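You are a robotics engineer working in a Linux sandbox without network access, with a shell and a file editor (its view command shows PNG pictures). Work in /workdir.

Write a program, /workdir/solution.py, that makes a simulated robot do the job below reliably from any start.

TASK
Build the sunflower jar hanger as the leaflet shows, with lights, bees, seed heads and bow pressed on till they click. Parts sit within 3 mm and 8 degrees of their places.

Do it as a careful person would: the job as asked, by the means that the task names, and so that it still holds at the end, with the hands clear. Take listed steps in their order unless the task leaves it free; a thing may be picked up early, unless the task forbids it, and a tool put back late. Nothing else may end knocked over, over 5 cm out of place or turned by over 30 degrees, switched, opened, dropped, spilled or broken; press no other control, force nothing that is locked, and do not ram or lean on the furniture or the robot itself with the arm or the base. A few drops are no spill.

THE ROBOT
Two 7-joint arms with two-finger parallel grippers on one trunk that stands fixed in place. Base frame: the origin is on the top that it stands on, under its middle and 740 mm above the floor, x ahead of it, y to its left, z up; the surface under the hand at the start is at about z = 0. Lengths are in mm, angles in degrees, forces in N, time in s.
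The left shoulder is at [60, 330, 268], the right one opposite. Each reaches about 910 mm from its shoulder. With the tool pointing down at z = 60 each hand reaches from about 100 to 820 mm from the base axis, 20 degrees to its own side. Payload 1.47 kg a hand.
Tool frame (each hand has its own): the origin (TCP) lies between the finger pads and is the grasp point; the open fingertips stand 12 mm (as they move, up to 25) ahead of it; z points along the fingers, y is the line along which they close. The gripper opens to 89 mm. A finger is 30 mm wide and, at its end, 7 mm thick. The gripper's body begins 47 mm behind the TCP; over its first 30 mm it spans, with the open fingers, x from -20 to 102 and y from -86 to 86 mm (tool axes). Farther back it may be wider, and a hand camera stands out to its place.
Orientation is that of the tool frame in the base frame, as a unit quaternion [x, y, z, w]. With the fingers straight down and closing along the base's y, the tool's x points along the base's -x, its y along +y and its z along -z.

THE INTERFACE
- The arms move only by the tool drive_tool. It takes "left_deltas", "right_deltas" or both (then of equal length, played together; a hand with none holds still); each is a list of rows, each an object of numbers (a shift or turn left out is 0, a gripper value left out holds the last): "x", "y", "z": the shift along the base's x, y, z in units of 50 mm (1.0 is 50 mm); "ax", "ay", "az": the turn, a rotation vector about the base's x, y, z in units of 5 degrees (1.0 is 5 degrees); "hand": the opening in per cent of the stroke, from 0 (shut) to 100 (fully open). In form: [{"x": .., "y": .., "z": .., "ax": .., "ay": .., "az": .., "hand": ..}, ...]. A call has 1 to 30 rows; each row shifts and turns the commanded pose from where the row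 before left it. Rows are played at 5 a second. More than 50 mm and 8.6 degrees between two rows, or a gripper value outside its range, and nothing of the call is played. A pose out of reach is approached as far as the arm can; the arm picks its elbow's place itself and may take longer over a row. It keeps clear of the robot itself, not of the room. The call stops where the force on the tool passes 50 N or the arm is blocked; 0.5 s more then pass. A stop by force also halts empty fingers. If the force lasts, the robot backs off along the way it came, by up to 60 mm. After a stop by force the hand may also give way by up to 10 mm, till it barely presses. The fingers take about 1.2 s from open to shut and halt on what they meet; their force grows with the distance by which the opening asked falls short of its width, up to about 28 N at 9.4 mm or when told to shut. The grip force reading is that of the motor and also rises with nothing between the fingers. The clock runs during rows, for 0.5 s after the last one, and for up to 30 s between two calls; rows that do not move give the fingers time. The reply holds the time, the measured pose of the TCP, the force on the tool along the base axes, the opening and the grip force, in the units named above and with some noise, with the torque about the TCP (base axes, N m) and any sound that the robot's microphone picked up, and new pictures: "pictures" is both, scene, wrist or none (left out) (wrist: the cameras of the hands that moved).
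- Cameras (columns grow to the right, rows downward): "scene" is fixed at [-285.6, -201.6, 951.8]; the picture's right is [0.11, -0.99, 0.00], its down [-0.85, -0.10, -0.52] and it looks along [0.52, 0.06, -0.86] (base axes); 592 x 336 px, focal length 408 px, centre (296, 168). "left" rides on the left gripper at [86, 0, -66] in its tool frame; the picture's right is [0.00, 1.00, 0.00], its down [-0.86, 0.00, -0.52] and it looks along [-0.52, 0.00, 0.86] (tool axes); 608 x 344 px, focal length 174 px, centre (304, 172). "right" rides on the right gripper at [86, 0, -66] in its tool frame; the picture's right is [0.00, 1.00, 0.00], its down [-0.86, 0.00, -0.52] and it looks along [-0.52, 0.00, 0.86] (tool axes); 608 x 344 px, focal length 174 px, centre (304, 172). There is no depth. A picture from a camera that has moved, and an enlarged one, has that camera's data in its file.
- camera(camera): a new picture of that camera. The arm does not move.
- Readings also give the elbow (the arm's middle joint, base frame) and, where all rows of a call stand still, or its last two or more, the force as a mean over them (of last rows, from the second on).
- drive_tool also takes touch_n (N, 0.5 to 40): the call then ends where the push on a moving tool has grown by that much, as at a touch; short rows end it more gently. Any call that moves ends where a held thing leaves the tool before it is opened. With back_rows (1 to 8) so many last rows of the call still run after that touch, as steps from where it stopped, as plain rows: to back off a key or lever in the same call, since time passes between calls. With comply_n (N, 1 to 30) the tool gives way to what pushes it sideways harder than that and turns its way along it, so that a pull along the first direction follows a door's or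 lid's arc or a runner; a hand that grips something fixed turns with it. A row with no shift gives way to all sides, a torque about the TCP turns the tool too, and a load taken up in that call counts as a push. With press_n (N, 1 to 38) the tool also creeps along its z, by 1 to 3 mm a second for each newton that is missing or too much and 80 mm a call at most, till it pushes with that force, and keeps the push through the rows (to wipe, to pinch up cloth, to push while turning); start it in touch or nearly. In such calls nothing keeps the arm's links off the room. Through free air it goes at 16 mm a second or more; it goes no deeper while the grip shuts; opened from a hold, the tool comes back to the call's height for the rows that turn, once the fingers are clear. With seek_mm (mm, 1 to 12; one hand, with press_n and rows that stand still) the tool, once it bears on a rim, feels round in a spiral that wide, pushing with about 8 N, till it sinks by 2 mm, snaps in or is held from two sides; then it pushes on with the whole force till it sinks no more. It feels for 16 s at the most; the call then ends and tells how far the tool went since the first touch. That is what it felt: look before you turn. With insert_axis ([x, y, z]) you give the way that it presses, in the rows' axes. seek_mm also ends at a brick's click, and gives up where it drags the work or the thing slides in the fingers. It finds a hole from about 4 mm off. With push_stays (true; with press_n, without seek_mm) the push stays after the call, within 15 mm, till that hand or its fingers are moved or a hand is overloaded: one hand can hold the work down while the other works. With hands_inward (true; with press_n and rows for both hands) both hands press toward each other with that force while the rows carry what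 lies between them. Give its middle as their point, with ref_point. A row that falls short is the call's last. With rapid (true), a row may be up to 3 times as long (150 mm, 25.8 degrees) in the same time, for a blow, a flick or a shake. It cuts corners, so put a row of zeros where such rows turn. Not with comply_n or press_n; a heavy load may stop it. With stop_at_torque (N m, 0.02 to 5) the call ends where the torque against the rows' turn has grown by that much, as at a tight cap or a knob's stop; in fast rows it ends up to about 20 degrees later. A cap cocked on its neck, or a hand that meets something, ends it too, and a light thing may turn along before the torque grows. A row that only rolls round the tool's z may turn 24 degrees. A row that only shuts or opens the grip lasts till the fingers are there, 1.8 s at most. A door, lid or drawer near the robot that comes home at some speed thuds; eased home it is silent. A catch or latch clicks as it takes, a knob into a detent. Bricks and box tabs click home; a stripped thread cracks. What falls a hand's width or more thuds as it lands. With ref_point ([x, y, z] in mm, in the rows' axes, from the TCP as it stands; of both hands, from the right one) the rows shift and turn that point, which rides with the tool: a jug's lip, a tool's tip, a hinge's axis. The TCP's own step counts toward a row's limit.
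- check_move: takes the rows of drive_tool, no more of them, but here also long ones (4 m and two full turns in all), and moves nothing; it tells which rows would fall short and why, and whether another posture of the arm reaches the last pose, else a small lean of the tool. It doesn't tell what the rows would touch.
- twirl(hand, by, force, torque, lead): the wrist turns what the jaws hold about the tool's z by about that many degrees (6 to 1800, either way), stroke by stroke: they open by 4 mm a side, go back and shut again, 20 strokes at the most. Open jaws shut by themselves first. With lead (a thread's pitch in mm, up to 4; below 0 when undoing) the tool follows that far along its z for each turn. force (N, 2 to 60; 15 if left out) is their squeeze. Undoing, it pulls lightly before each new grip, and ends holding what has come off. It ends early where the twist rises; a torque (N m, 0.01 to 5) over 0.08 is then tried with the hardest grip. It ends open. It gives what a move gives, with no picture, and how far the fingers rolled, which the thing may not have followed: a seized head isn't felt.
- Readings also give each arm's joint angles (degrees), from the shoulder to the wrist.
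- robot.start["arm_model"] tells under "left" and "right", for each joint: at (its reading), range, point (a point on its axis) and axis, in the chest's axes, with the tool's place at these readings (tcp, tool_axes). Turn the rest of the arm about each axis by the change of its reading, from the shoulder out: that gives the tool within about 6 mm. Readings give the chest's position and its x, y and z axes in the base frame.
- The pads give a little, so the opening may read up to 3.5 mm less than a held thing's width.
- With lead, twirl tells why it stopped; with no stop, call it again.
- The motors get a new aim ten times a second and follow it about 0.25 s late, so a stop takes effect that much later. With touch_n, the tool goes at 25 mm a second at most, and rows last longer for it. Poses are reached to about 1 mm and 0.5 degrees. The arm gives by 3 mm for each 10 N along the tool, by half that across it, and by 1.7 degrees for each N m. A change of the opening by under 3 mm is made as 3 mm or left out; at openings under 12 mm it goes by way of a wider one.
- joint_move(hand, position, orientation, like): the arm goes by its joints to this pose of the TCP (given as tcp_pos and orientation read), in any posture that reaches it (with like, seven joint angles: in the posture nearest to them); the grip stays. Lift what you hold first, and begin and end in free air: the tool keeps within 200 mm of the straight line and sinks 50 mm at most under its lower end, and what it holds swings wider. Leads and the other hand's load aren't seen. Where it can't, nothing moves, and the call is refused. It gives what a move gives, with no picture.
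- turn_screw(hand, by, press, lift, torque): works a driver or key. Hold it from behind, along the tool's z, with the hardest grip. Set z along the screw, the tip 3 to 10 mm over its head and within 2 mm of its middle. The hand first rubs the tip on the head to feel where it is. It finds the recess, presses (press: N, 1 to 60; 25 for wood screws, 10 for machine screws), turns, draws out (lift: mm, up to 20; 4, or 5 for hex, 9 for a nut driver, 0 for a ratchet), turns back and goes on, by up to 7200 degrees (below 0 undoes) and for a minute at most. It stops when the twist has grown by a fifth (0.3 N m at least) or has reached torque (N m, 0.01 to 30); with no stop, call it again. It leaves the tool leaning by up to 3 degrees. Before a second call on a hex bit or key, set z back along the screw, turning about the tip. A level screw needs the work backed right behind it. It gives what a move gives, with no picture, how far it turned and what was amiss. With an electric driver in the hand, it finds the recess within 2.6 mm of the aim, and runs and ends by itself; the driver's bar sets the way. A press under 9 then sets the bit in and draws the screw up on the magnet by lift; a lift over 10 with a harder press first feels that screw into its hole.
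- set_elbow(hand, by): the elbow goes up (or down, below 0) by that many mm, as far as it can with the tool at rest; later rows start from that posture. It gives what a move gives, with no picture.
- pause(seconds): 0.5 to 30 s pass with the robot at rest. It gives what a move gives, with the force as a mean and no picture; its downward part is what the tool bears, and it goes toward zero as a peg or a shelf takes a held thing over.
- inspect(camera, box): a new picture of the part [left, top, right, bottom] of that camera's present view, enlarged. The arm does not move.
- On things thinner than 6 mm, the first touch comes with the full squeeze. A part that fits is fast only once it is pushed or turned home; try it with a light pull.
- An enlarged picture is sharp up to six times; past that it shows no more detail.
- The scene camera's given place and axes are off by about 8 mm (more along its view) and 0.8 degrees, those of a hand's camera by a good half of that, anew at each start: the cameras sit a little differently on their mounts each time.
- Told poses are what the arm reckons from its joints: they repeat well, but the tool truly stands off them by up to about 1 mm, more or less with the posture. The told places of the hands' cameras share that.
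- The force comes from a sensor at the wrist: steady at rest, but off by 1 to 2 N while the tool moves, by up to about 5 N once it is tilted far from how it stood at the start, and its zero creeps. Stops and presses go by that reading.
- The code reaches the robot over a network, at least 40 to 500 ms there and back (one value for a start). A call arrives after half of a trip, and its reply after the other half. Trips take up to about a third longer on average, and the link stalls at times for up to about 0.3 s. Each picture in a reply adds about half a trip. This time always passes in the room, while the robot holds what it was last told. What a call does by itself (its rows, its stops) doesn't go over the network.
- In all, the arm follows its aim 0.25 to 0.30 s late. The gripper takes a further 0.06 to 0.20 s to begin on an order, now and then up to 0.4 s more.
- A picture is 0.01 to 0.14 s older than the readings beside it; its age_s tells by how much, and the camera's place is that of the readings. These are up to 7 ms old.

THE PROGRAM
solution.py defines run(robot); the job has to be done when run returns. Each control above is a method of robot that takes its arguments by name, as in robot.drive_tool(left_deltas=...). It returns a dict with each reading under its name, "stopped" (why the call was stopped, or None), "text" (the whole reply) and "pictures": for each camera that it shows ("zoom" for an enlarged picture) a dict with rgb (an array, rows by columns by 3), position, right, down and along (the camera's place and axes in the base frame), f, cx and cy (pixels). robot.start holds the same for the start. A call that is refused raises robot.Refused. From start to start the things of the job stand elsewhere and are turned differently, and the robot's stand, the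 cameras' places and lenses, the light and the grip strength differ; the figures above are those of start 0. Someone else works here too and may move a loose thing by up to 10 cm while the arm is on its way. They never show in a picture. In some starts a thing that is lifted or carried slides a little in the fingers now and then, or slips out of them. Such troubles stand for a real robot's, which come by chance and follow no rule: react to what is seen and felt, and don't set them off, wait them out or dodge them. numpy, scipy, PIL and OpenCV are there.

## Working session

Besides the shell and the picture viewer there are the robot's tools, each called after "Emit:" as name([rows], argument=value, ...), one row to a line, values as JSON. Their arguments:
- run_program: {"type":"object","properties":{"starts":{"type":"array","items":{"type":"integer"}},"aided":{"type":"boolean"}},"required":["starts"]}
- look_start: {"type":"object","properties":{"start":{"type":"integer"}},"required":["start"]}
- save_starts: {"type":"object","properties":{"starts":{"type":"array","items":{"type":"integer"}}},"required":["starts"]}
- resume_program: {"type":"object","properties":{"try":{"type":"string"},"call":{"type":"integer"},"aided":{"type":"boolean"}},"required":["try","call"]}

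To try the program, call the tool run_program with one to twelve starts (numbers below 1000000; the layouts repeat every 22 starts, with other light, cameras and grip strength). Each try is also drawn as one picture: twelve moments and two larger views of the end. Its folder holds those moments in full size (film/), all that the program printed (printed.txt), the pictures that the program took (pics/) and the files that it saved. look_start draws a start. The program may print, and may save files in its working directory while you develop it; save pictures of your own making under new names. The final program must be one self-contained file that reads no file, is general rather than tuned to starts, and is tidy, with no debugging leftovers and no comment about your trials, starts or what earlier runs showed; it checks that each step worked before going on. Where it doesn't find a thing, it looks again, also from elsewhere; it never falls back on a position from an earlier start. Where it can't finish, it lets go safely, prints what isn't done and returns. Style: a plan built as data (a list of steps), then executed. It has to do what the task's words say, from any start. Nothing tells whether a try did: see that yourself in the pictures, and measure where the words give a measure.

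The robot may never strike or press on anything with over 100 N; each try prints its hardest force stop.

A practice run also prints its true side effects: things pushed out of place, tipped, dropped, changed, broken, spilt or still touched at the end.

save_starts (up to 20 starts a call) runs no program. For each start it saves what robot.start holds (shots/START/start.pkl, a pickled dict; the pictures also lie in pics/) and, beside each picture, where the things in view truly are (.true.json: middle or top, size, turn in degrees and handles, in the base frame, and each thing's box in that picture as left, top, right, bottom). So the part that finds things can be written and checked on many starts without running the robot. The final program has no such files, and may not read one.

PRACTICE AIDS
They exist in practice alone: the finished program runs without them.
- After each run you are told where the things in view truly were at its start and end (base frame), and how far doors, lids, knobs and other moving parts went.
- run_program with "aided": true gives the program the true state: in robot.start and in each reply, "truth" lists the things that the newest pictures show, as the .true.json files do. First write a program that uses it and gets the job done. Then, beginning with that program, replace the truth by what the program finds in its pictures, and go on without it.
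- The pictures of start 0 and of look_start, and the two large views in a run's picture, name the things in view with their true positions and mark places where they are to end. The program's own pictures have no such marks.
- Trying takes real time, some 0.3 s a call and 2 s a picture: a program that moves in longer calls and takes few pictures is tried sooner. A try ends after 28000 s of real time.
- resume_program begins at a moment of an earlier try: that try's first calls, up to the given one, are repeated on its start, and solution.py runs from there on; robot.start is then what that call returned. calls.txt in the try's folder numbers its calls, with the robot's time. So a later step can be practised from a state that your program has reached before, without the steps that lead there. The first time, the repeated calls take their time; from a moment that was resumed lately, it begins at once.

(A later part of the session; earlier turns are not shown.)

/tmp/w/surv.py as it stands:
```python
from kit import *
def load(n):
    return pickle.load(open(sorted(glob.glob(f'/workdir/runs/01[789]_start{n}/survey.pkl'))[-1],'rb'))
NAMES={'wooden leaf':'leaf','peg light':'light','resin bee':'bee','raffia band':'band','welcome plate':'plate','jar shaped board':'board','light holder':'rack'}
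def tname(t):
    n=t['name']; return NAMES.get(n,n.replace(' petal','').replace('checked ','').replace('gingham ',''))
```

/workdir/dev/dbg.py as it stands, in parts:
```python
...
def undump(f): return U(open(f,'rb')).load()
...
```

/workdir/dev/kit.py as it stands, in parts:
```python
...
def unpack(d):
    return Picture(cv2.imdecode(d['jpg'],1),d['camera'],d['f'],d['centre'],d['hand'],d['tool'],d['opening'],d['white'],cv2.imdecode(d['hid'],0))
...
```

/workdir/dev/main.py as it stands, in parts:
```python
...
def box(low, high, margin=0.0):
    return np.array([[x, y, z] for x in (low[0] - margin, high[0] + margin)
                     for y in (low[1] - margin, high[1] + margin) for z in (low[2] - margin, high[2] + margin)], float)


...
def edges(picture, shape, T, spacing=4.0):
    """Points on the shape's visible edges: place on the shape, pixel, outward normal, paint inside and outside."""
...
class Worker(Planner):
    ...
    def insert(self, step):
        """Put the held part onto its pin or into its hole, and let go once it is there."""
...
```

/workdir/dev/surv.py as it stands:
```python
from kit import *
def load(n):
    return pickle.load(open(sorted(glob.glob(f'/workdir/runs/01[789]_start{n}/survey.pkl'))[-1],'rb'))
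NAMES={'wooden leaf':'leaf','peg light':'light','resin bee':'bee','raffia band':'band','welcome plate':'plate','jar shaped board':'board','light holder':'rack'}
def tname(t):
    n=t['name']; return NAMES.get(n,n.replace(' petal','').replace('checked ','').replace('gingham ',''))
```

```bash
cd /workdir; cat > dev/drops.py <<'E'
import sys,glob,re
for d in sorted(glob.glob(f'/workdir/runs/{sys.argv[1]}_start*')):
    if len(sys.argv)>2 and d.split('start')[1] not in sys.argv[2:]: continue
    steps=[]
    for l in open(d+'/trace.txt'):
        m=re.match(r'\[(\d+) (\d+)s\] +(.*)',l)
        if not m: continue
        t=m[3]
        if t.startswith('STEP'): steps.append([f'{m[1]} '+t[5:t.index(' real')],[],0])
        if not steps: continue
        ev=steps[-1][1]
        def add(s):
            if ev and ev[-1].rstrip('+')==s: ev[-1]+='+'
            else: ev.append(s)
        if 'INJECT' in t: add('DROP-'+t.split(' tilt')[0].split()[-1]); steps[-1][2]=1
        elif t.startswith('TROUBLE') and 'injected' not in t:
            s=t.split(' ',2)[2]; steps[-1][2]=1
            for a,b in (('slipped','SLIP'),('no longer','SLIP'),("isn't where",'gone'),("get down",'nodown'),("didn't close",'noclose'),('no room','noroom'),('made out in','unseen'),("won't go",'wontgo'),('in the way','blocked'),('free way','noway'),('sit right','nosit'),("isn't free",'notfree'),("brought",'nobring'),('can be found','NOTFOUND'),('shifted','shifted'),("board can't",'noboard'),('set down','noset'),('stopped on','stopped')):
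                if a in s: s=b; break
            add(s[:40])
        elif t.startswith('plan'):
            if 'None' in t: add('none')
            else:
                mm=re.search(r'@\[(\S+), (\S+), (\S+)\] y\S+ l(\S+)',t); add('P(z%.0f l%.0f)'%(float(mm[3]),float(mm[4]))+'>'*('->' in t))
        elif 'PRINT Stopped' in t: add('FAILED')
    print('==',d[14:])
    for n,ev,f in steps:
        if f: s=' '.join(ev[1:]); print('  ',n,':',s if len(s)<230 else s[:190]+' ... '+s[-30:])
E
python3 dev/drops.py 033
```

```text
== 033_start10
   107 leaf 1 : DROP-seat P(z16 l0)> P(z4 l0)
   213 leaf 2 : DROP-lift P(z4 l0)
   276 leaf 3 : DROP-lift P(z4 l0)
   425 bee 1 : DROP-seat P(z19 l0)
   498 bee 2 : DROP-seat P(z7 l0)
   575 bee 3 : P(z10 l90)> P(z7 l0) DROP-seat P(z10 l90)> P(z7 l0)
   846 light 2 : P(z17 l0) DROP-seat P(z18 l89)> P(z6 l89)> SLIP P(z6 l89)> SLIP P(z6 l89)> P(z17 l0)
   1398 small yellow ring : DROP-seat P(z18 l0) shifted
   1474 red seed head : DROP-seat P(z6 l0)
== 033_start12
   57 leaf 1 : P(z4 l0) shifted DROP-seat P(z4 l0)> P(z4 l0)
   554 light 2 : SLIP P(z6 l89)> P(z17 l0) DROP-seat P(z29 l0) shifted
   689 light 3 : DROP-lift P(z6 l89)> P(z17 l0)
   1006 small yellow ring : DROP-seat P(z29 l4) noclose P(z29 l0) noclose P(z28 l1) noclose P(z28 l1) noclose P(z28 l1) noclose P(z28 l1) noclose P(z28 l0) noclose P(z28 l0) noclose P(z28 l0) noclose P(z28 l0) noclose P(z28 l0) noclose FAILED
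   1175 red seed head : DROP-seat P(z28 l4)> gone P(z29 l2)> noclose P(z29 l2)> gone P(z26 l8)> noroom P(z26 l13)> noclose P(z29 l8)> noclose P(z28 l10)> nodown P(z28 l10)> noclose P(z28 l22)> noclose P(z28 l21)> noclose P(z28 l21)> noclose FAILED
   1361 brown seed head : DROP-lift P(z6 l0)> gone P(z6 l0) shifted blocked+++ wontgo shifted nobring++ FAILED
== 033_start17
   136 leaf 3 : P(z4 l0) DROP-seat P(z16 l0)
   269 raffia band : DROP-seat P(z23 l7)> P(z23 l5) gone P(z6 l0)
   430 bee 2 : DROP-seat P(z19 l29)> P(z7 l0) gone P(z7 l0)
   551 bee 3 : DROP-lift P(z10 l90)> P(z7 l0)
   1009 large orange ring : DROP-seat none+++++++++++++ NOTFOUND none+++++++++++++ NOTFOUND none+++++++++++++ NOTFOUND none+++++++++++++ NOTFOUND none+++++++++++++ NOTFOUND none+++++++++++++ NOTFOUND none+++++++++++++  ... e+++++++++++++ NOTFOUND FAILED
   3392 small orange ring : noboard+++++++++++ FAILED
   3467 large yellow ring : blocked noboard++++++++++ FAILED
   3563 small yellow ring : P(z6 l0) DROP-seat P(z28 l4) noclose P(z28 l1) noclose P(z27 l0) noclose P(z27 l0) noclose P(z28 l1) noclose P(z27 l0) noclose P(z27 l0) noclose P(z27 l0) noclose P(z27 l0) noclose P(z27 l0) noclose P(z27 l1) noclose FAILED
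   3762 red seed head : notfree P(z23 l7)> gone P(z6 l0) shifted
   3852 brown seed head : noclose P(z6 l0)
   3905 bow : P(z8 l0) noboard+ P(z8 l0)
== 033_start18
   138 leaf 2 : P(z4 l0) DROP-seat P(z16 l0)> P(z4 l0)
   294 welcome plate : noroom P(z15 l89)> P(z4 l0)
   567 light 2 : DROP-lift P(z6 l89)> P(z17 l0)
   894 small orange ring : DROP-seat P(z22 l9) shifted
   1010 small yellow ring : DROP-lift P(z6 l0)
   1073 red seed head : DROP-seat P(z22 l36) gone P(z26 l18) shifted wontgo nobring+++++++ FAILED
   1191 brown seed head : DROP-seat P(z12 l6) gone P(z19 l10) shifted stopped++++++++ FAILED
== 033_start19
   137 leaf 3 : noclose P(z4 l0) gone P(z4 l0)
   205 welcome plate : gone P(z4 l0) DROP-lift P(z4 l0)
   333 bee 1 : DROP-lift P(z7 l0)
   403 bee 2 : DROP-seat P(z19 l0)> gone P(z22 l34)> P(z7 l0)
   500 bee 3 : NOTFOUND none++++++++++ P(z10 l90)>+ DROP-lift P(z10 l90)> P(z7 l0)
   998 light 1 : DROP-lift P(z6 l89)> P(z17 l0)
   1403 small orange ring : DROP-seat none+++++++++++++ NOTFOUND none+++++++++++++ NOTFOUND none+++++++++++++ NOTFOUND none+++++++++++++ NOTFOUND none+++++++++++++ NOTFOUND none+++++++++++++ NOTFOUND none+++++++++++++  ... e+++++++++++++ NOTFOUND FAILED
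   3879 large yellow ring : DROP-lift P(z6 l0)
   3940 small yellow ring : DROP-lift P(z6 l0)
== 033_start7
   106 leaf 2 : DROP-lift stopped P(z4 l0)
   243 welcome plate : P(z15 l89)> P(z4 l0) DROP-lift P(z4 l0)
   344 raffia band : DROP-lift P(z6 l0)
   482 bee 3 : P(z7 l0) DROP-lift P(z7 l0) noroom P(z7 l0)
   589 light 1 : DROP-seat P(z6 l89)> P(z17 l0)
   823 light 4 : P(z17 l0) DROP-seat P(z18 l89)> P(z6 l89)> P(z17 l0)
   982 light 5 : noroom P(z18 l89)> noroom P(z18 l89)> noset+++++++++ FAILED
   1101 large orange ring : DROP-seat none++ P(z40 l35)
   1303 red seed head : DROP-lift none+ stopped none+++++++++++++ NOTFOUND none+++++++++++++ NOTFOUND none+++++++++++++ NOTFOUND none+++++++++++++ NOTFOUND none+++++++++++++ NOTFOUND none+++++++++++++ NOTFOUND none ... e+++++++++++++ NOTFOUND FAILED
```

```bash
cd /workdir; cat > dev/raw.py <<'E'
"raw.py out x y r scale  files.. : crops of saved stock pictures round a point"
from dbg import *
def crop(f,c,r,size=330,over=True):
    d=undump(f); p=unpack(d['pics'][-1]); pts=box((c[0]-r,c[1]-r,10),(c[0]+r,c[1]+r,40)); q=p.crop(pts,0,1e9)
    out=np.zeros((size,size,3),np.uint8)
    if q is None: return out
    k=size/max(q.rgb.shape[:2]); im=cv2.resize(q.rgb[...,::-1],None,fx=k,fy=k,interpolation=cv2.INTER_CUBIC)[:size,:size].copy()
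    for t in d.get('found',[d.get('thing')])*over:
        for a in edges(q,t.kind.shape,t.pose,2.5)[1]: cv2.circle(im,tuple(np.int32(((a+.5)*k-.5)*16)),9,(255,0,255),-1,cv2.LINE_AA,4)
    out[:im.shape[0],:im.shape[1]]=im; cv2.putText(out,f.split('start')[1].replace('/st/',' ')[:-4],(2,14),0,0.5,(0,0,255),1); return out
def after(run,n,k=1,kind='stock'): return [f for f in sorted(glob.glob(f'/workdir/runs/{run}/st/*_{kind}.pkl')) if int(f.split('/')[-1][:4])>=n][:k]
def sheet(ims,cols=5):
    while len(ims)%cols: ims.append(0*ims[0])
    cv2.imwrite('/workdir/v/m.png',np.vstack([np.hstack(ims[i:i+cols]) for i in range(0,len(ims),cols)]))
E
grep -h "INJECT" runs/033_start{12,17,18,19,7,10}/trace.txt | grep -E "ring|head" | grep seat | cut -c1-100
cat > /tmp/a.py <<'E'
import sys; sys.path.insert(0,'/workdir/dev')
from raw import *
import re
ims=[]
for s in (12,17,18,19,7,10):
    run=f'033_start{s}'
    for l in open(f'/workdir/runs/{run}/trace.txt'):
        m=re.match(r'\[(\d+).*INJECT: .*(ring|head) seat.* at \[(\S+), (\S+),',l)
        if m: ims+=[crop(f,(float(m[3]),float(m[4])),85) for f in after(run,int(m[1]),1)]
sheet(ims,4)
E
python3 /tmp/a.py
```

```text
[1022 1298s] PRINT INJECT: small yellow ring seat tilt 0 at [146.0, -93.0, 122.0]
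[1192 1517s] PRINT INJECT: red seed head seat tilt 0 at [207.0, -138.0, 136.0]
[1029 1267s] PRINT INJECT: large orange ring seat tilt 0 at [368.0, -208.0, 94.0]
[3613 3420s] PRINT INJECT: small yellow ring seat tilt 0 at [316.0, -304.0, 120.0]
[912 1228s] PRINT INJECT: small orange ring seat tilt 0 at [263.0, 300.0, 93.0]
[1093 1458s] PRINT INJECT: red seed head seat tilt 0 at [306.0, 257.0, 130.0]
[1210 1662s] PRINT INJECT: brown seed head seat tilt 0 at [250.0, 277.0, 128.0]
[1420 1986s] PRINT INJECT: small orange ring seat tilt 0 at [278.0, -321.0, 96.0]
[1117 1497s] PRINT INJECT: large orange ring seat tilt 0 at [366.0, -224.0, 108.0]
[1415 1865s] PRINT INJECT: small yellow ring seat tilt 0 at [272.0, -299.0, 114.0]
[1494 1965s] PRINT INJECT: red seed head seat tilt 0 at [378.0, -233.0, 129.0]
```

View /workdir/v/m.png

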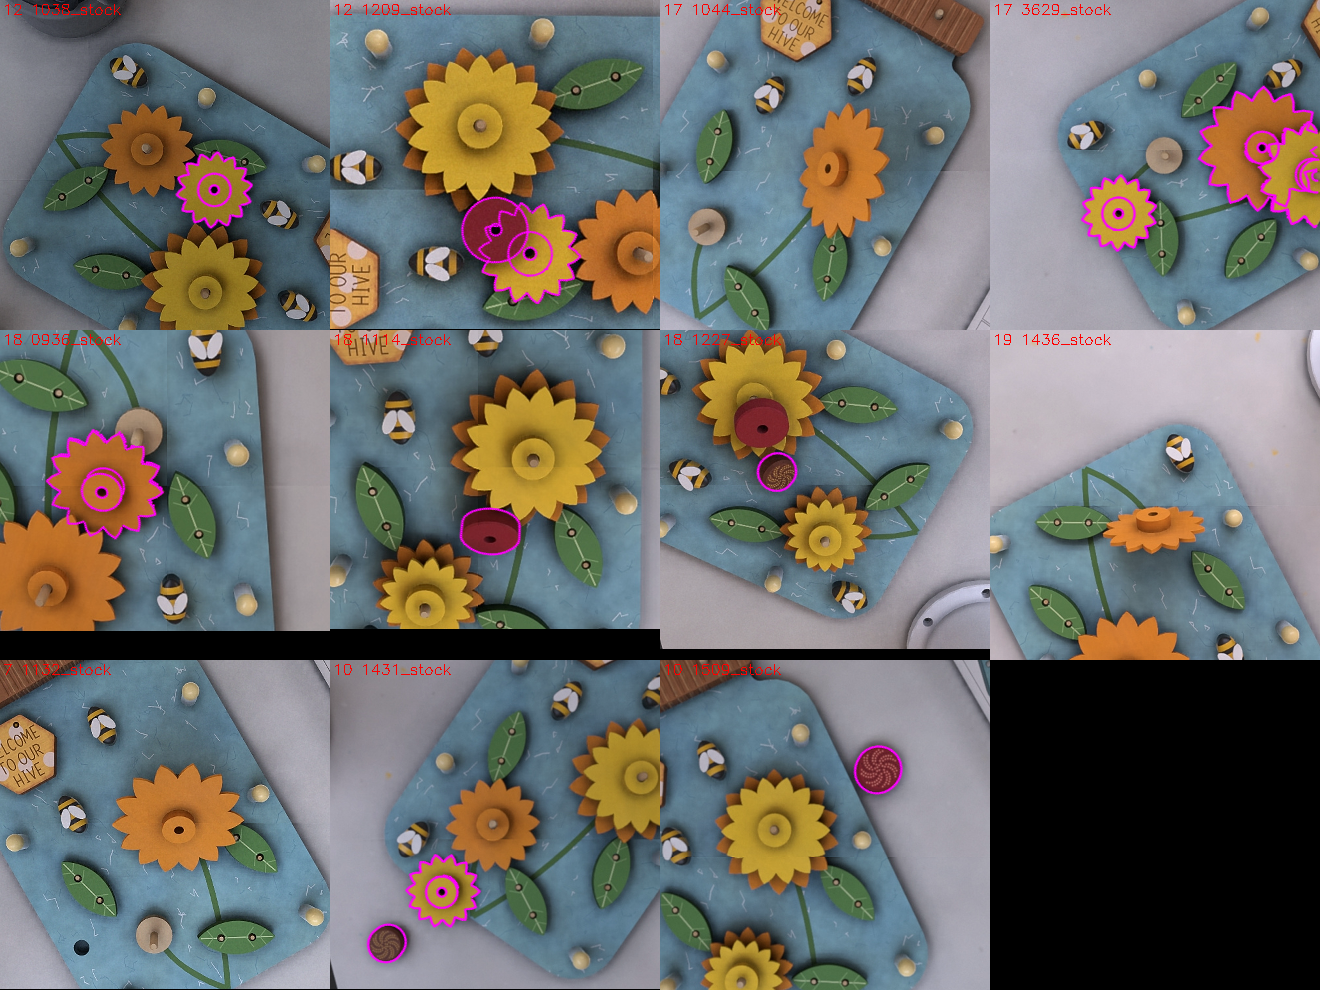

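```bash
cd /workdir; sed -n '/STEP red seed/,$p' runs/033_start18/trace.txt | grep -v PRINT | cut -c1-210 | sed -n '4,24p'; echo ...; sed -n '/STEP brown seed/,$p' runs/033_start18/trace.txt | grep -v PRINT | cut -c1-210 | sed -n '8,17p'; echo; sed -n '/STEP light 5/,$p' runs/033_start7/trace.txt | grep -v PRINT | cut -c1-210 | sed -n '1,19p'
```

```text
[1090 1453s]   picked w 36.0
[1093 1458s] TROUBLE Dropped injected
[1114 1467s]   stock [305.0, 268.0] 444.0 cpu5 found ['rack@[381.3, 558.3, 8.0] y0.3 l0.0 ', 'red seed head@[274.0, 258.9, 22.5] y3.3 l35.8 '] unk 8 known 4
[1114 1467s]  plan red seed head cpu0 red seed head@[274.0, 258.9, 22.5] y3.3 l35.8 right c8.7 tilt15 open 43 ease 0.0  
[1123 1488s]   stock [274.0, 259.0] 73.0 cpu1 found ['red seed head@[276.2, 260.6, 26.3] y-3.5 l17.7 '] unk 0 known 4
[1123 1488s] TROUBLE Trouble the red seed head isn't where it was
[1123 1488s]  plan red seed head cpu0 red seed head@[276.2, 260.6, 26.3] y-3.5 l17.7 right c2.0 tilt18 open 48 ease 0.0  
[1131 1499s]   stock [276.0, 261.0] 73.0 cpu1 found ['red seed head@[275.9, 260.2, 26.7] y-6.9 l18.9 '] unk 0 known 4
[1137 1510s]   picked w 35.5
[1143 1515s]   held q0.98 n 13 moved [-0.3, 1.1, -1.0, -1.2, -16.6, -0.2] w 35.5 red seed head@[327.2, 238.8, 71.0] y-25.1 l16.5 
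[1144 1515s]   board q0.86 n 1 moved [0.1, -0.0, -0.1] [0.01, -0.02, 0.03]
[1144 1515s] TROUBLE Trouble the red seed head or the board has shifted
[1149 1522s]   held q1.00 n 1 moved [0.0, -0.8, 0.6, -0.1, -1.0, 0.0] w 35.5 red seed head@[325.9, 238.3, 71.1] y-86.3 l1.0 
[1150 1522s]   board q0.79 n 1 moved [-0.2, -0.1, -0.0] [-0.0, -0.0, -0.05]
[1153 1527s]   lower F 4 left 9.0 off [0.3, 0.3] F [1.3, -0.7, 0.7]
[1154 1544s]   in False at [1.2, 3.5, 6.6]
[1159 1547s]   held q0.99 n 1 moved [-0.6, -0.2, -2.3, 0.0, -1.1, 0.0] w 35.5 red seed head@[325.9, 236.1, 73.4] y-86.4 l1.4 
[1160 1547s]   board q0.78 n 1 moved [0.5, -0.3, 0.1] [0.01, -0.0, 0.0]
[1163 1552s]   lower F 4 left 8.5 off [0.6, -0.0] F [1.1, -0.3, 1.1]
[1164 1570s]   in False at [-0.0, 1.8, 4.5]
[1169 1573s]   held q1.00 n 1 moved [0.0, 0.2, -3.6, -0.1, -1.6, -0.0] w 35.5 red seed head@[326.8, 236.0, 74.7] y-86.5 l1.4 
...
[1233 1685s]   stock [289.0, 280.0] 69.1 cpu2 found [] unk 265 known 2
[1233 1685s] TROUBLE Trouble the brown seed head isn't where it was
[1251 1700s]   stock [305.0, 268.0] 444.0 cpu5 found ['rack[382.0, 560.0]', 'red seed head[316.0, 244.0]ASLANT', 'brown seed head[289.0, 276.0]ASLANT'] unk 6 known 4
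[1251 1700s]  plan brown seed head cpu2 brown seed head@[289.4, 276.5, 18.7] y4.2 l10.4 right c6.3 tilt16 open 40.2 ease 1.0  
[1259 1722s]   stock [289.0, 276.0] 69.1 cpu1 found ['brown seed head@[289.3, 277.0, 24.1] y-1.4 l16.8 '] unk 4 known 4
[1265 1733s]   picked w 28.5
[1273 1745s]   held q0.98 n 13 moved [-1.6, 0.5, -0.7, -1.0, -15.8, -0.1] w 28.5 brown seed head@[235.8, 299.6, 70.3] y64.5 l15.8 
[1274 1745s]   board q0.79 n 1 moved [-0.8, -0.8, 0.1] [-0.0, 0.05, -0.01]
[1274 1745s] TROUBLE Trouble the brown seed head or the board has shifted
[1283 1759s]   held q1.00 n 1 moved [-0.1, 0.7, 0.5, -0.0, -0.2, -0.0] w 28.5 brown seed head@[234.1, 299.3, 70.7] y3.5 l0.4 

[982 1304s] STEP light 5 real 1336
[982 1304s]  plan light 5 cpu1 light@[431.0, -80.3, 18.0] y27.3 l89.0 left c9.3 tilt0 open 46 ease 0.0  -> [484.0, 77.0]
[988 1312s]   stock [431.0, -80.0] 61.55 cpu0 found ['light@[433.6, -82.2, 17.8] y11.0 l89.0 T[432.0, -79.0, 11.0] y117.0 tilt116 z[-2.0, 25.0]'] unk 0 known 7
[988 1312s] TROUBLE Trouble there is no room for the fingers round the light
[988 1312s]  plan light 5 cpu1 light@[433.6, -82.2, 17.8] y11.0 l89.0 left c6.6 tilt0 open 25 ease 0.0  -> [184.0, -14.0]
[994 1320s]   stock [434.0, -82.0] 61.55 cpu1 found ['light@[434.3, -80.1, 17.8] y22.7 l89.0 T[432.0, -79.0, 11.0] y117.0 tilt116 z[-2.0, 25.0]'] unk 0 known 7
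[994 1320s] TROUBLE Trouble there is no room for the fingers round the light
[994 1320s]  plan light 5 cpu1 light@[434.3, -80.1, 17.8] y22.7 l89.0 left c8.9 tilt25 open 25 ease 0.0  -> [127.0, -161.0]
[1000 1327s]   stock [434.0, -80.0] 61.55 cpu1 found ['light@[433.6, -79.3, 17.8] y26.9 l89.0 T[432.0, -79.0, 11.0] y117.0 tilt116 z[-2.0, 25.0]'] unk 0 known 7
[1006 1338s]   picked w 10.8
[1011 1343s]   stock [144.0, -161.0] 120 cpu0 found [] unk 0 known 6
[1013 1348s]   lower F 2 left 9.2 off [-0.9, 0.3] F [1.2, -0.2, 0.2]
[1014 1349s]   lower F 4 left 9.2 off [-1.0, 0.4] F [1.3, 0.0, 0.1]
[1014 1349s] TROUBLE Trouble the light can't be set down
[1019 1355s]   stock [508.0, 70.0] 120 cpu0 found [] unk 0 known 6
[1021 1360s]   lower F 2 left 8.9 off [0.1, -0.3] F [1.5, 0.4, 0.8]
[1022 1361s]   lower F 4 left 8.9 off [-0.1, -0.3] F [0.9, 0.8, 1.1]
[1022 1361s] TROUBLE Trouble the light can't be set down
[1027 1367s]   stock [474.0, 56.0] 120 cpu0 found [] unk 0 known 6
```

```bash
cd /workdir; grep -n "board q" runs/033_start17/trace.txt | awk '{print}' | tail -12 | cut -c1-140; grep -E "stopped" runs/033_start17/log.txt | cut -c1-260 | grep -v "touch" | tail -8; sed -n '/STEP small orange/,$p' runs/033_start17/trace.txt | grep -v PRINT | cut -c1-200 | head -8
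```

```text
637:[3485 3284s]   board q0.62 n 1 moved [-0.6, 0.8, -0.6] [-0.01, 0.01, 0.08]
642:[3494 3294s]   board q0.63 n 1 moved [0.5, -1.3, 0.2] [-0.01, 0.1, -0.09]
646:[3506 3308s]   board q0.63 n 1 moved [-0.0, -0.1, 0.2] [-0.03, -0.02, -0.02]
650:[3516 3317s]   board q0.70 n 1 moved [0.2, 0.1, 0.0] [0.02, 0.07, 0.02]
652:[3522 3323s]   board q0.65 n 1 moved [-0.5, 1.2, -0.2] [-0.03, -0.05, 0.19]
752:[3824 3718s]   board q0.65 n 5 moved [-108.2, 200.3, -0.2] [0.01, 0.01, 44.78]
756:[3830 3724s]   board q0.85 n 1 moved [-0.1, -2.4, -0.3] [-0.15, 0.07, 0.33]
763:[3851 3751s]   board q0.87 n 1 moved [-0.7, 0.2, 0.3] [0.08, 0.01, 0.06]
774:[3885 3794s]   board q0.86 n 1 moved [1.9, 1.9, -0.8] [-0.05, 0.05, 0.24]
781:[3904 3818s]   board q0.78 n 1 moved [-0.4, -0.6, 0.2] [0.03, -0.08, -0.16]
804:[3981 3922s]   board q0.80 n 1 moved [-2.0, 1.6, -0.5] [-0.03, -0.01, 0.02]
811:[4002 3948s]   board q0.78 n 1 moved [0.3, -0.5, 0.4] [-0.04, 0.03, 0.17]
[3392 3181s] STEP small orange ring real 4245
[3392 3181s]  plan small orange ring cpu0 small orange ring@[372.3, -732.0, 6.0] y22.3 l0.0 right c2.3 tilt0 open 36 ease 0.0  
[3399 3198s]   stock [372.0, -732.0] 90.7 cpu1 found ['small orange ring@[375.3, -731.7, 6.0] y22.3 l0.0 T[377.0, -735.0, 6.0] y-157.0 tilt0 z[0.0, 12.0]'] unk 0 known 7
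[3405 3207s]   picked w 24.2
[3410 3211s]   held q0.97 n 1 moved [-1.3, 0.9, 1.4, -0.3, 0.8, -0.2] w 24.2 small orange ring@[315.1, -291.6, 69.1] y90.1 l0.6 T[317.0, -292.0, 70.0] y-90.0 tilt0 z[63.0, 76.0]
[3411 3211s]   board q0.75 n 1 moved [-1.5, 0.4, -0.7] [-0.03, -0.0, -0.49]
[3414 3220s]   lower F 4 left 0.4 off [-0.3, 0.1] F [1.4, -1.8, 0.5]
[3414 3220s]   in True at [-0.3, 0.1, 0.4]
```

```bash
cd /workdir; ls; wc -l dev/src/*.py; cat dev/src/00_head.py dev/src/10_shapes.py
```

```text
dev
pics
runs
shots
solution.py
start0
v
   121 dev/src/00_head.py
   325 dev/src/10_shapes.py
   122 dev/src/20_arm.py
   169 dev/src/30_space.py
   183 dev/src/40_picture.py
   100 dev/src/45_fit.py
   188 dev/src/50_finding.py
   126 dev/src/60_body.py
    87 dev/src/70_mover.py
   155 dev/src/75_scout.py
   214 dev/src/80_planner.py
   336 dev/src/90_worker.py
    27 dev/src/95_run.py
  2153 total
"""Build the sunflower jar hanger as the leaflet shows.

Lengths are in mm, angles in degrees; poses are 4 x 4 matrices in the base frame.
"""
import heapq
from contextlib import suppress
from dataclasses import dataclass, field, replace
from functools import cache, cached_property

import cv2
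import numpy as np
from scipy.optimize import minimize
from scipy.spatial import ConvexHull, cKDTree
from scipy.spatial.transform import Rotation


class Trouble(Exception):
    """Something didn't go as planned; the message says what."""


class Dropped(Trouble):
    """What a hand held is no longer in it."""


class Refusal(Trouble):
    """The robot wouldn't carry out a call."""


MISHAPS = (Trouble, ValueError, cv2.error)  # a picture that shows nothing useful may break a calculation, too


# ---------------------------------------------------------------- geometry

UP = np.array([0.0, 0.0, 1.0])


def about(axis, degrees):
    """Rotation matrices about the x, y or z axis (0, 1, 2)."""
    angle = np.radians(degrees)
    i, j = (axis + 1) % 3, (axis + 2) % 3
    R = np.zeros(np.shape(angle) + (3, 3))
    R[..., axis, axis] = 1
    R[..., i, i] = R[..., j, j] = np.cos(angle)
    R[..., j, i] = np.sin(angle)
    R[..., i, j] = -R[..., j, i]
    return R


def pose(position=(0, 0, 0), R=np.eye(3)):
    T = np.eye(4)
    T[:3, :3], T[:3, 3] = R, position
    return T


def flat(x=0.0, y=0.0, z=0.0, yaw=0.0):
    return pose((x, y, z), about(2, yaw))


def twist(v):
    """The pose of a shift v[:3] and a rotation vector v[3:]."""
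    return pose(v[:3], Rotation.from_rotvec(v[3:], degrees=True).as_matrix())


def inverse(T):
    return np.linalg.inv(T)


def apply(T, points):
    return np.asarray(points, float) @ np.swapaxes(T[..., :3, :3], -1, -2) + (
        T[:3, 3] if T.ndim == 2 else T[..., None, :3, 3])


def raised(T, by, slant=0.0):
    """The pose that much higher; with a slant, a leaning tool is drawn back along its fingers, too."""
    T = flat(z=by) @ T
    T[..., :2, 3] -= slant * by * T[..., :2, 2]
    return T


def difference(A, B):
    """Shift and rotation vector that lead from A to B, in the base's axes."""
    turn = B[..., :3, :3] @ np.swapaxes(A[..., :3, :3], -1, -2)
    return np.concatenate([B[..., :3, 3] - A[..., :3, 3],
                           Rotation.from_matrix(turn).as_rotvec(degrees=True)], -1)


def apart(A, B):
    """Distance and angle between two poses."""
    d = difference(A, B)
    return norm(d[..., :3]), norm(d[..., 3:])


def norm(v):
    return np.linalg.norm(v, axis=-1)


def unit(v):
    return v / np.maximum(norm(v), 1e-9)[..., None]


def wrap(degrees, period=360.0):
    return (degrees + period / 2) % period - period / 2


def yaw_of(T):
    return np.degrees(np.arctan2(T[1, 0], T[0, 0]))


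def levelled(T):
    """The nearest pose that stands upright on the table."""
    return flat(*T[:2, 3], 0, yaw_of(T))


def lean_of(T):
    """The angle between a pose's z axis and the vertical line."""
    return np.degrees(np.arccos(np.minimum(np.abs(T[..., 2, 2]), 1)))


def downward(yaw, tilt=0.0):
    """Tool axes with the camera facing along yaw and the fingers leaning that way by tilt."""
    return about(2, yaw) @ about(1, 180.0 - tilt)
# ---------------------------------------------------------------- what the things look like

# Paints: colour as a share of the table's, the least and most that light and shade make of it, and its scatter.
PAINTS = {
    "table": (1.0, 1.0, 1.0, 0.5, 1.5, 0.045), "white": (1.16, 1.17, 1.19, 0.5, 1.2, 0.06),
    "black": (0.29, 0.28, 0.29, 0.3, 1.4, 0.07), "check": (0.5, 0.5, 0.5, 0.2, 1.5, 0.07),
    "hole": (0.25, 0.25, 0.25, 0.0, 1.4, 0.12), "blue": (0.69, 0.92, 1.0, 0.3, 1.25, 0.07),
    "green": (0.44, 0.65, 0.39, 0.25, 1.6, 0.06), "red": (0.72, 0.29, 0.32, 0.3, 1.6, 0.07),
    "brown": (0.56, 0.36, 0.27, 0.3, 1.3, 0.06), "raffia": (0.72, 0.49, 0.35, 0.4, 1.4, 0.06),
    "orange": (1.1, 0.68, 0.24, 0.4, 1.55, 0.07), "yellow": (1.14, 0.95, 0.29, 0.4, 1.5, 0.08),
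    "honey": (1.3, 1.0, 0.54, 0.6, 1.2, 0.1), "pink": (1.31, 1.21, 1.15, 0.65, 1.15, 0.08),
    "ochre": (1.09, 0.84, 0.27, 0.45, 1.25, 0.1), "gold": (0.91, 0.72, 0.44, 0.45, 1.25, 0.07),
    "cream": (1.2, 1.1, 0.8, 0.55, 1.2, 0.08), "wood": (1.0, 0.86, 0.68, 0.45, 1.3, 0.07),
    "brass": (0.55, 0.52, 0.25, 0.4, 1.6, 0.12)}
PALETTE = np.array(list(PAINTS.values()), np.float32)


def oval(rx, ry=None, at=(0, 0), count=28):
    angles = np.linspace(0, 2 * np.pi, count, endpoint=False)
    return np.c_[rx * np.cos(angles), (ry or rx) * np.sin(angles)] + at


def rounded(x0, x1, half, r):
    """A rectangle with rounded corners."""
    arcs = [np.roll(oval(r, count=48), -12 * k, 0)[:13] + corner for k, corner in enumerate(
        [(x1 - r, half - r), (x0 + r, half - r), (x0 + r, r - half), (x1 - r, r - half)])]
    return np.vstack([np.r_[np.linspace(arcs[k - 1][-1], arcs[k][0], 10)[1:-1], arcs[k]] for k in range(4)])


def level(outline, z):
    return np.c_[outline, np.full(len(outline), float(z))]


def turned(outline, degrees):
    return outline @ about(2, degrees)[:2, :2].T


def slab(outline, z0, z1, paint, layer=0, side=None):
    """The sides and the top face of a flat convex body."""
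    return [(np.vstack([level(outline, z0), level(outline, z1)]), side or paint, layer),
            (level(outline, z1), paint, layer + 1)]


def lathe(profile, paint, layer=0, at=(0, 0)):
    """A round body, given by radii and heights."""
    return [(np.vstack([level(oval(r, at=at), z) for r, z in profile]), paint, layer)]


def spots(places, radius, z, paint, layer):
    return [(level(oval(radius, at=at), z), paint, layer) for at in places]


def holes(places, radius, top=None):
    """Holes in a thing's underside, which go through if its top is given."""
    return spots(places, radius, 0, "hole", -2) + (spots(places, radius, top, "hole", 4) if top else [])


class Shape:
    """A thing as convex pieces (points, paint, layer); from above a later layer covers an earlier one."""

    def __init__(self, pieces):
        self.pieces = pieces
        self.points = np.vstack([piece[0] for piece in pieces])
        self.first = np.cumsum([0] + [len(piece[0]) for piece in pieces])
        self.middles = np.array([(piece[0].min(0) + piece[0].max(0)) / 2 for piece in pieces])
        self.paints = np.array([list(PAINTS).index(piece[1]) for piece in pieces] + [-1])
        self.layers = np.array([piece[2] for piece in pieces] + [-1])
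        self.radius, self.height = norm(self.points[:, :2]).max(), self.points[:, 2].max()
        self.outline = ConvexHull(self.points[:, :2])
        self.area = self.outline.volume

    def above(self, z):
        """The shape without what lies under that height."""
        return Shape([(np.maximum(points, [-np.inf, -np.inf, z]), paint, layer) for points, paint, layer in self.pieces])

    def resting(self, R):
        """The pose in which the shape, turned so, rests on the level z = 0."""
        return pose((0, 0, -(self.points @ R[2]).min()), R)

    @cached_property
    def cloud(self):
        """Points that cover the thing from above and from the sides."""
        rows = []
        for points, _, _ in self.pieces:
            low, high = points.min(0), points.max(0)
            hull = ConvexHull(points[:, :2])
            grid = np.mgrid[low[0]:high[0]:3, low[1]:high[1]:3].reshape(2, -1).T
            rows.append(level(grid[(grid @ hull.equations[:, :2].T + hull.equations[:, 2]).max(1) < 0], high[2]))
            rows += [level(points[hull.vertices, :2], z) for z in np.arange(high[2], low[2], -6)]
        rows = np.vstack(rows)
        return rows[np.unique(np.round(rows / 2), axis=0, return_index=True)[1]]


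def leaf_shape():
    x = np.linspace(-29.7, 29.7, 21)
    y = np.sqrt(40.75 ** 2 - x ** 2) - 27.9
    return Shape(slab(np.vstack([np.c_[x, y], np.c_[x, -y]]), 0, 9, "green") + holes([(-12, 0), (12, 0)], 3, 9))


def plate_shape():
    outline = np.vstack([turned(oval(2.0, at=(28.7, 0), count=24)[[-2, -1, 0, 1, 2]], 30 + 60 * k) for k in range(6)])
    dots = [(-16.2, 6.3), (-16.2, -13.0), (6.8, -19.0), (10.0, 0.0)]
    return Shape(slab(outline, 0, 9, "honey", side="raffia") + spots(dots, 5.7, 9, "pink", 2)
                 + holes([(-21, -9), (-21, 9)], 2.4, 9))


def band_shape():
    return Shape(slab(rounded(-16, 16, 75, 5.3), 0.3, 11, "raffia") + holes([(0, -42), (0, 42)], 3.45, 11))


def ring_shape(radius, paint):
    petal = radius * np.array([[0, 0], [0.7605, -0.1736], [0.9, -0.1], [1, 0], [0.9, 0.1], [0.7605, 0.1736]])
    pieces = [piece for k in range(14) for piece in slab(turned(petal, k * 360 / 14), 0, 3, paint)]
    return Shape(pieces + slab(oval(12), 3, 12, paint, 2) + spots([(0, 0)], 3.4, 12, "hole", 4))


def head_shape(radius, paint):
    return Shape(lathe([(radius, 0), (radius, 9.3), (radius - 3, 12)], paint) + holes([(0, 0)], 3.3))


def bee_shape():
    cuts, pieces = [-16, -10.55, -7.1, -3.85, 3.9, 7.45, 11.55, 16], []
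    for k, ends in enumerate(zip(cuts, cuts[1:])):
        rim = np.vstack([np.sqrt(1 - (x / 16) ** 2) * oval(8.4, 5)[:15] @ [[0, 1, 0], [0, 0, 1]] + [x, 0, 9]
                         for x in np.linspace(*ends, 7)])
        pieces.append((np.vstack([rim, rim * [1, 1, 0]]), ("black", "ochre")[k % 2], 0))
    wing = turned(oval(7.5, 3.65), 28) + (1, 4.8)
    wings = [(np.vstack([level(wing, 13.5), level(wing, 14.7)]) * [1, side, 1], "white", 1) for side in (-1, 1)]
    return Shape(pieces + wings + holes([(0, 0)], 2.1))


def light_shape():
    dome = [(6.55 * np.cos(a), 27.6 + 6.55 * np.sin(a)) for a in np.linspace(0, 1.5, 6)]
    return Shape(lathe([(5.1, 0), (6, 1.2), (6, 23.8)], "white") + lathe([(6.35, 23.8)] + dome, "cream"))


def bow_shape():
    along = np.array([0.04, 0.2, 0.4, 0.6, 0.75, 0.87, 0.95, 0.99, 1])
    half, top = 11.8 - 5.4 * (1 - along) ** 1.7, 6.6 * np.sqrt(1 - (2 * along ** 1.62 - 1) ** 2)
    loop = np.vstack([np.c_[a * half, 6.15 + 22.85 * along, 7.8 + b * top] for a in (-1, 1) for b in (-1, 1)])
    pieces = [(np.array([[6.5, 2, 3.6], [5, 8.7, 3.6], [27.1, 19, 2.9], point]), "check", 0)
              for point in ([28.1, 27.4, 2.9], [35.1, 15.8, 2.9])]
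    for k, x in enumerate(range(-15, 15, 5)):
        stripe = loop[np.tile(half, 4) > min(abs(x), abs(x + 5))]
        pieces.append((np.clip(stripe, [x, 0, 0], [x + 5, 50, 50]), ("check", "black")[k % 2], 1 + (0 < k < 5)))
    return Shape([(cloth * [1, side, 1], paint, layer) for cloth, paint, layer in pieces for side in (-1, 1)]
                 + lathe([(8, 0), (8, 12.4), (5.05, 16.3)], "gold", 2) + spots([(0, 0)], 5.05, 16.3, "gold", 3))


BOARD_TOP = 12.0
LIGHT_HOLES = [(-56, 84), (36, 91), (136, 80), (-24, -86), (72, -88)]
BAND_PINS = [(-139, 42), (-139, -42)]
PLATE_PINS = [(-103, -43), (-103, -61)]
BEE_PINS = [(-70, 14), (-22, -40), (134, -76)]
LEAF_PLACES = [(68, 64, 20), (124, 22, 62), (34, -58, 15)]
POSTS = {"large": (2, 36), "small": (90, -32)}


def board_shape():
    def pin(at, radius, top, paint, foot=BOARD_TOP):
        return lathe([(radius, foot), (radius, top - 1.2), (radius - 0.8, top)], paint, 4, at)

    body, neck = rounded(-112.3, 160, 105, 37), rounded(-160, -90, 70, 6.5)
    pieces = slab(body, 0, BOARD_TOP, "blue") + slab(neck, 0, BOARD_TOP, "blue")
    pieces += spots(LIGHT_HOLES, 6, BOARD_TOP, "hole", 2)
    pieces += pin(BAND_PINS[0], 3, 29, "wood") + pin(BAND_PINS[1], 3, 23, "wood")
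    for at in PLATE_PINS + BEE_PINS:
        pieces += pin(at, 1.85, 20.7 if at in PLATE_PINS else 17.3, "brass")
    for x, y, yaw in LEAF_PLACES:
        for at in turned(np.array([[-12, 0], [12, 0]]), yaw) + (x, y):
            pieces += pin(at, 2.45, 20.8, "wood")
    for at in POSTS.values():
        pieces += slab(oval(14, at=at), BOARD_TOP, 22, "wood", 2) + pin(at, 3, 53, "wood", 22)
    return Shape(pieces)


def rack_shape():
    return Shape(slab(rounded(-20, 20, 90, 3), 0, 16, "wood") + spots([(0, y) for y in range(-72, 73, 36)], 6.5, 16, "hole", 2))


def fingertip(opening):
    """How far the fingertips stand ahead of the TCP."""
    return np.sqrt(55.0 ** 2 - (opening / 2 - 8.5) ** 2) - 29.8


UPRIGHT = np.eye(4)
# Further grips for where there is little room: the tool's tilt, the share of the play used, and mm higher up.
CRAMPED_GRIPS = ([(tilt, 0, 0) for tilt in (7, -7, 20, -21, 35, -35, 44, -52)] + [(0, 0, 3), (0, 0, 5.5), (14, 0, 2), (-14, 0, 2)]
                 + [(tilt, aside, 0) for tilt in (0, 8, -8) for aside in (0.6, -0.6, 1, -1)])


@dataclass(eq=False)
class Hold:
    """A way to grip a thing that rests on a level surface."""
    width: float
    jaws: tuple  # yaws of the hand
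    band: tuple  # heights between which the pads bear on it
    at: tuple = (0.0, 0.0)
    tilts: tuple = (0, 14, -14, 27, -28, -42)
    rest: np.ndarray = field(default_factory=lambda: UPRIGHT)
    yields: float = 0.0  # by how much it may be squashed
    play: float = 10.0  # how far the pads may stand off the middle
    cost: float = 0.0

    def suits(self, opening):
        """Whether shut fingers that stand this far apart may be holding it."""
        return self.width - 7 - self.yields < opening < self.width + 3

    @cache
    def tools(self, cramped=False):
        """The tool's poses, in the thing's frame."""
        x, z = np.mgrid[-15:16, 0:38].reshape(2, -1)
        tools = []
        for tilt, aside, higher in [(tilt, 0, 0) for tilt in self.tilts] + CRAMPED_GRIPS * bool(cramped):
            for R in (downward(yaw, tilt) for yaw in self.jaws):
                pad = np.c_[x, 0 * x, fingertip(self.width) - z] @ R.T
                height = self.band[0] + higher - pad[:, 2].min()
                bearing = pad[pad[:, 2] + height < self.band[1], :2].mean(0) + aside * self.play * R[:2, 0]
                tools.append(inverse(self.rest) @ pose((*(self.at - bearing), height), R))
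        return np.array(tools)


@dataclass(eq=False)
class Kind:
    """A sort of thing, and how it is recognised and handled."""
    name: str
    shape: Shape
    turns: int  # into how many like sectors it falls about its upright axis; 0 if it is round
    clear: float  # share of its edges that a good picture shows
    holds: tuple = ()
    guesses: int = 1  # how many turns of it look much alike
    deck: float = 0.0  # height of its top, if other things can lie on it
    patterned: bool = False  # whether only a pattern tells its top from its underside

    @cached_property
    def rests(self):
        """The ways in which it may lie on a level surface."""
        return list({id(rest): rest for rest in [UPRIGHT, *(hold.rest for hold in self.holds)]}.values())

    def yaws(self, step):
        """Turns that differ in looks, about step degrees apart."""
        period = 360 / self.turns if self.turns else step
        return np.linspace(0, period, max(round(period / step), 1), endpoint=False)

    def alike(self, T):
        """The poses in which it would lie just as in T."""
        return np.array([T @ flat(yaw=yaw) for yaw in np.linspace(0, 360, self.turns or 12, endpoint=False)])


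def fallen_holds(kind, sides=(), across=()):
    """Ways to grip a thing that lies on its back, or on one of these sides with the fingers across these widths."""
    tilts, back = (0, 20, -20, 36, -45, -64), kind.shape.resting(about(0, 180.0))
    holds = [replace(hold, band=(1.8, kind.shape.height), tilts=tilts, rest=back, cost=0) for hold in kind.holds]
    for rest in map(kind.shape.resting, about(0, sides)):
        at = apply(rest, 0.6 * kind.shape.height * UP)
        holds += [Hold(width, (yaw, yaw + 180), (max(at[2] - 11, 1.8), at[2] + 4), at[:2], tilts, rest) for width, yaw in across]
    return tuple(holds)


AROUND = tuple(range(0, 360, 30))
LYING = flat(z=6.2) @ pose(R=about(1, 89.0)) @ flat(z=-27.5)
BOARD = Kind("board", board_shape(), 1, 0.72, (Hold(28, AROUND, (14, 22), POSTS["large"]),), 2, BOARD_TOP)
RACK = Kind("rack", rack_shape(), 2, 0.72, deck=16)
LEAF = Kind("leaf", leaf_shape(), 2, 0.9, (
    Hold(26, (0, 180), (1.8, 9), play=18), Hold(60, (90, 270), (1.8, 9), cost=4)), patterned=True)
PLATE = Kind("plate", plate_shape(), 1, 0.78, (Hold(54, tuple(range(30, 360, 60)), (1.8, 9)),), 6, deck=9)
BAND = Kind("band", band_shape(), 2, 0.85, (Hold(32, (90, 270), (1.8, 11), play=40),), deck=11, patterned=True)
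BEE = Kind("bee", bee_shape(), 1, 0.77, (
    Hold(19, (0, 180), (1.8, 14), play=13), Hold(31, (65, 90, 115, 245, 270, 295), (1.8, 12), cost=4)), 4)
LIGHT = Kind("light", light_shape(), 0, 0.66, (
    Hold(13, AROUND, (14, 32)),
    Hold(13, (0, 180), (1.2, 12.4), (-3.8, 0), (25, 22, 0, -25, -45, -65), LYING),
    Hold(34, (90, 270), (1.2, 12.4), (-10.5, 0), (0, 25, -25, -45, -60), LYING, cost=2)), 18)
RINGS = {(size, paint): Kind(f"{size} {paint} ring", ring_shape(radius, paint), 14, 0.77,
                             (Hold(24, tuple(np.arange(14) * 360 / 14), (4.6, 12)),))
         for size, paint, radius in [("large", "orange", 47.6), ("large", "yellow", 39.7),
                                     ("small", "orange", 35.7), ("small", "yellow", 28.7)]}
HEADS = {size: Kind(f"{paint} seed head", head_shape(radius, paint), 0, 0.93, (Hold(2 * radius, AROUND, (1.8, 9.3)),),
                    patterned=True)
         for size, paint, radius in [("large", "red", 18), ("small", "brown", 14.1)]}
BOW = Kind("bow", bow_shape(), 1, 0.62, (
    Hold(20, (90, 270), (6, 14), yields=7), Hold(58, (0, 180), (4, 12), (-4, 0), yields=10, cost=4)), 6)
for flat_part in (LEAF, PLATE, BAND):
    flat_part.holds += fallen_holds(flat_part)
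for head in HEADS.values():
    head.holds += fallen_holds(head, [90], [(head.holds[0].width, 90)])
BEE.holds += fallen_holds(BEE, [90, -90], [(31, 90), (15, 0)])
LOOSE_KINDS = [RACK, LEAF, PLATE, BAND, BEE, LIGHT, BOW, *RINGS.values(), *HEADS.values()]


@dataclass(eq=False)
class Thing:
    kind: Kind
    pose: np.ndarray

    @property
    def points(self):
        return apply(self.pose, self.kind.shape.points)

    @property
    def cloud(self):
        return apply(self.pose, self.kind.shape.cloud)

    @property
    def middle(self):
        points = self.points
        return (points.min(0) + points.max(0)) / 2

    @property
    def rest(self):
        """The way of lying that is nearest to its pose."""
        return max(self.kind.rests, key=lambda rest: rest[2, :3] @ self.pose[2, :3])

    @property
    def lies_level(self):
        return self.rest[2, :3] @ self.pose[2, :3] > 0.999

    def covers(self, point):
        """Whether the point lies over or under the thing."""
        sides = self.kind.shape.outline.equations
        return (sides[:, :2] @ apply(inverse(self.pose), point)[:2] + sides[:, 2]).max() < 0

    def bears(self, other):
        """Whether the other thing lies on this one."""
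        return other.middle[2] > self.middle[2] + 4 and self.covers(other.middle)
```

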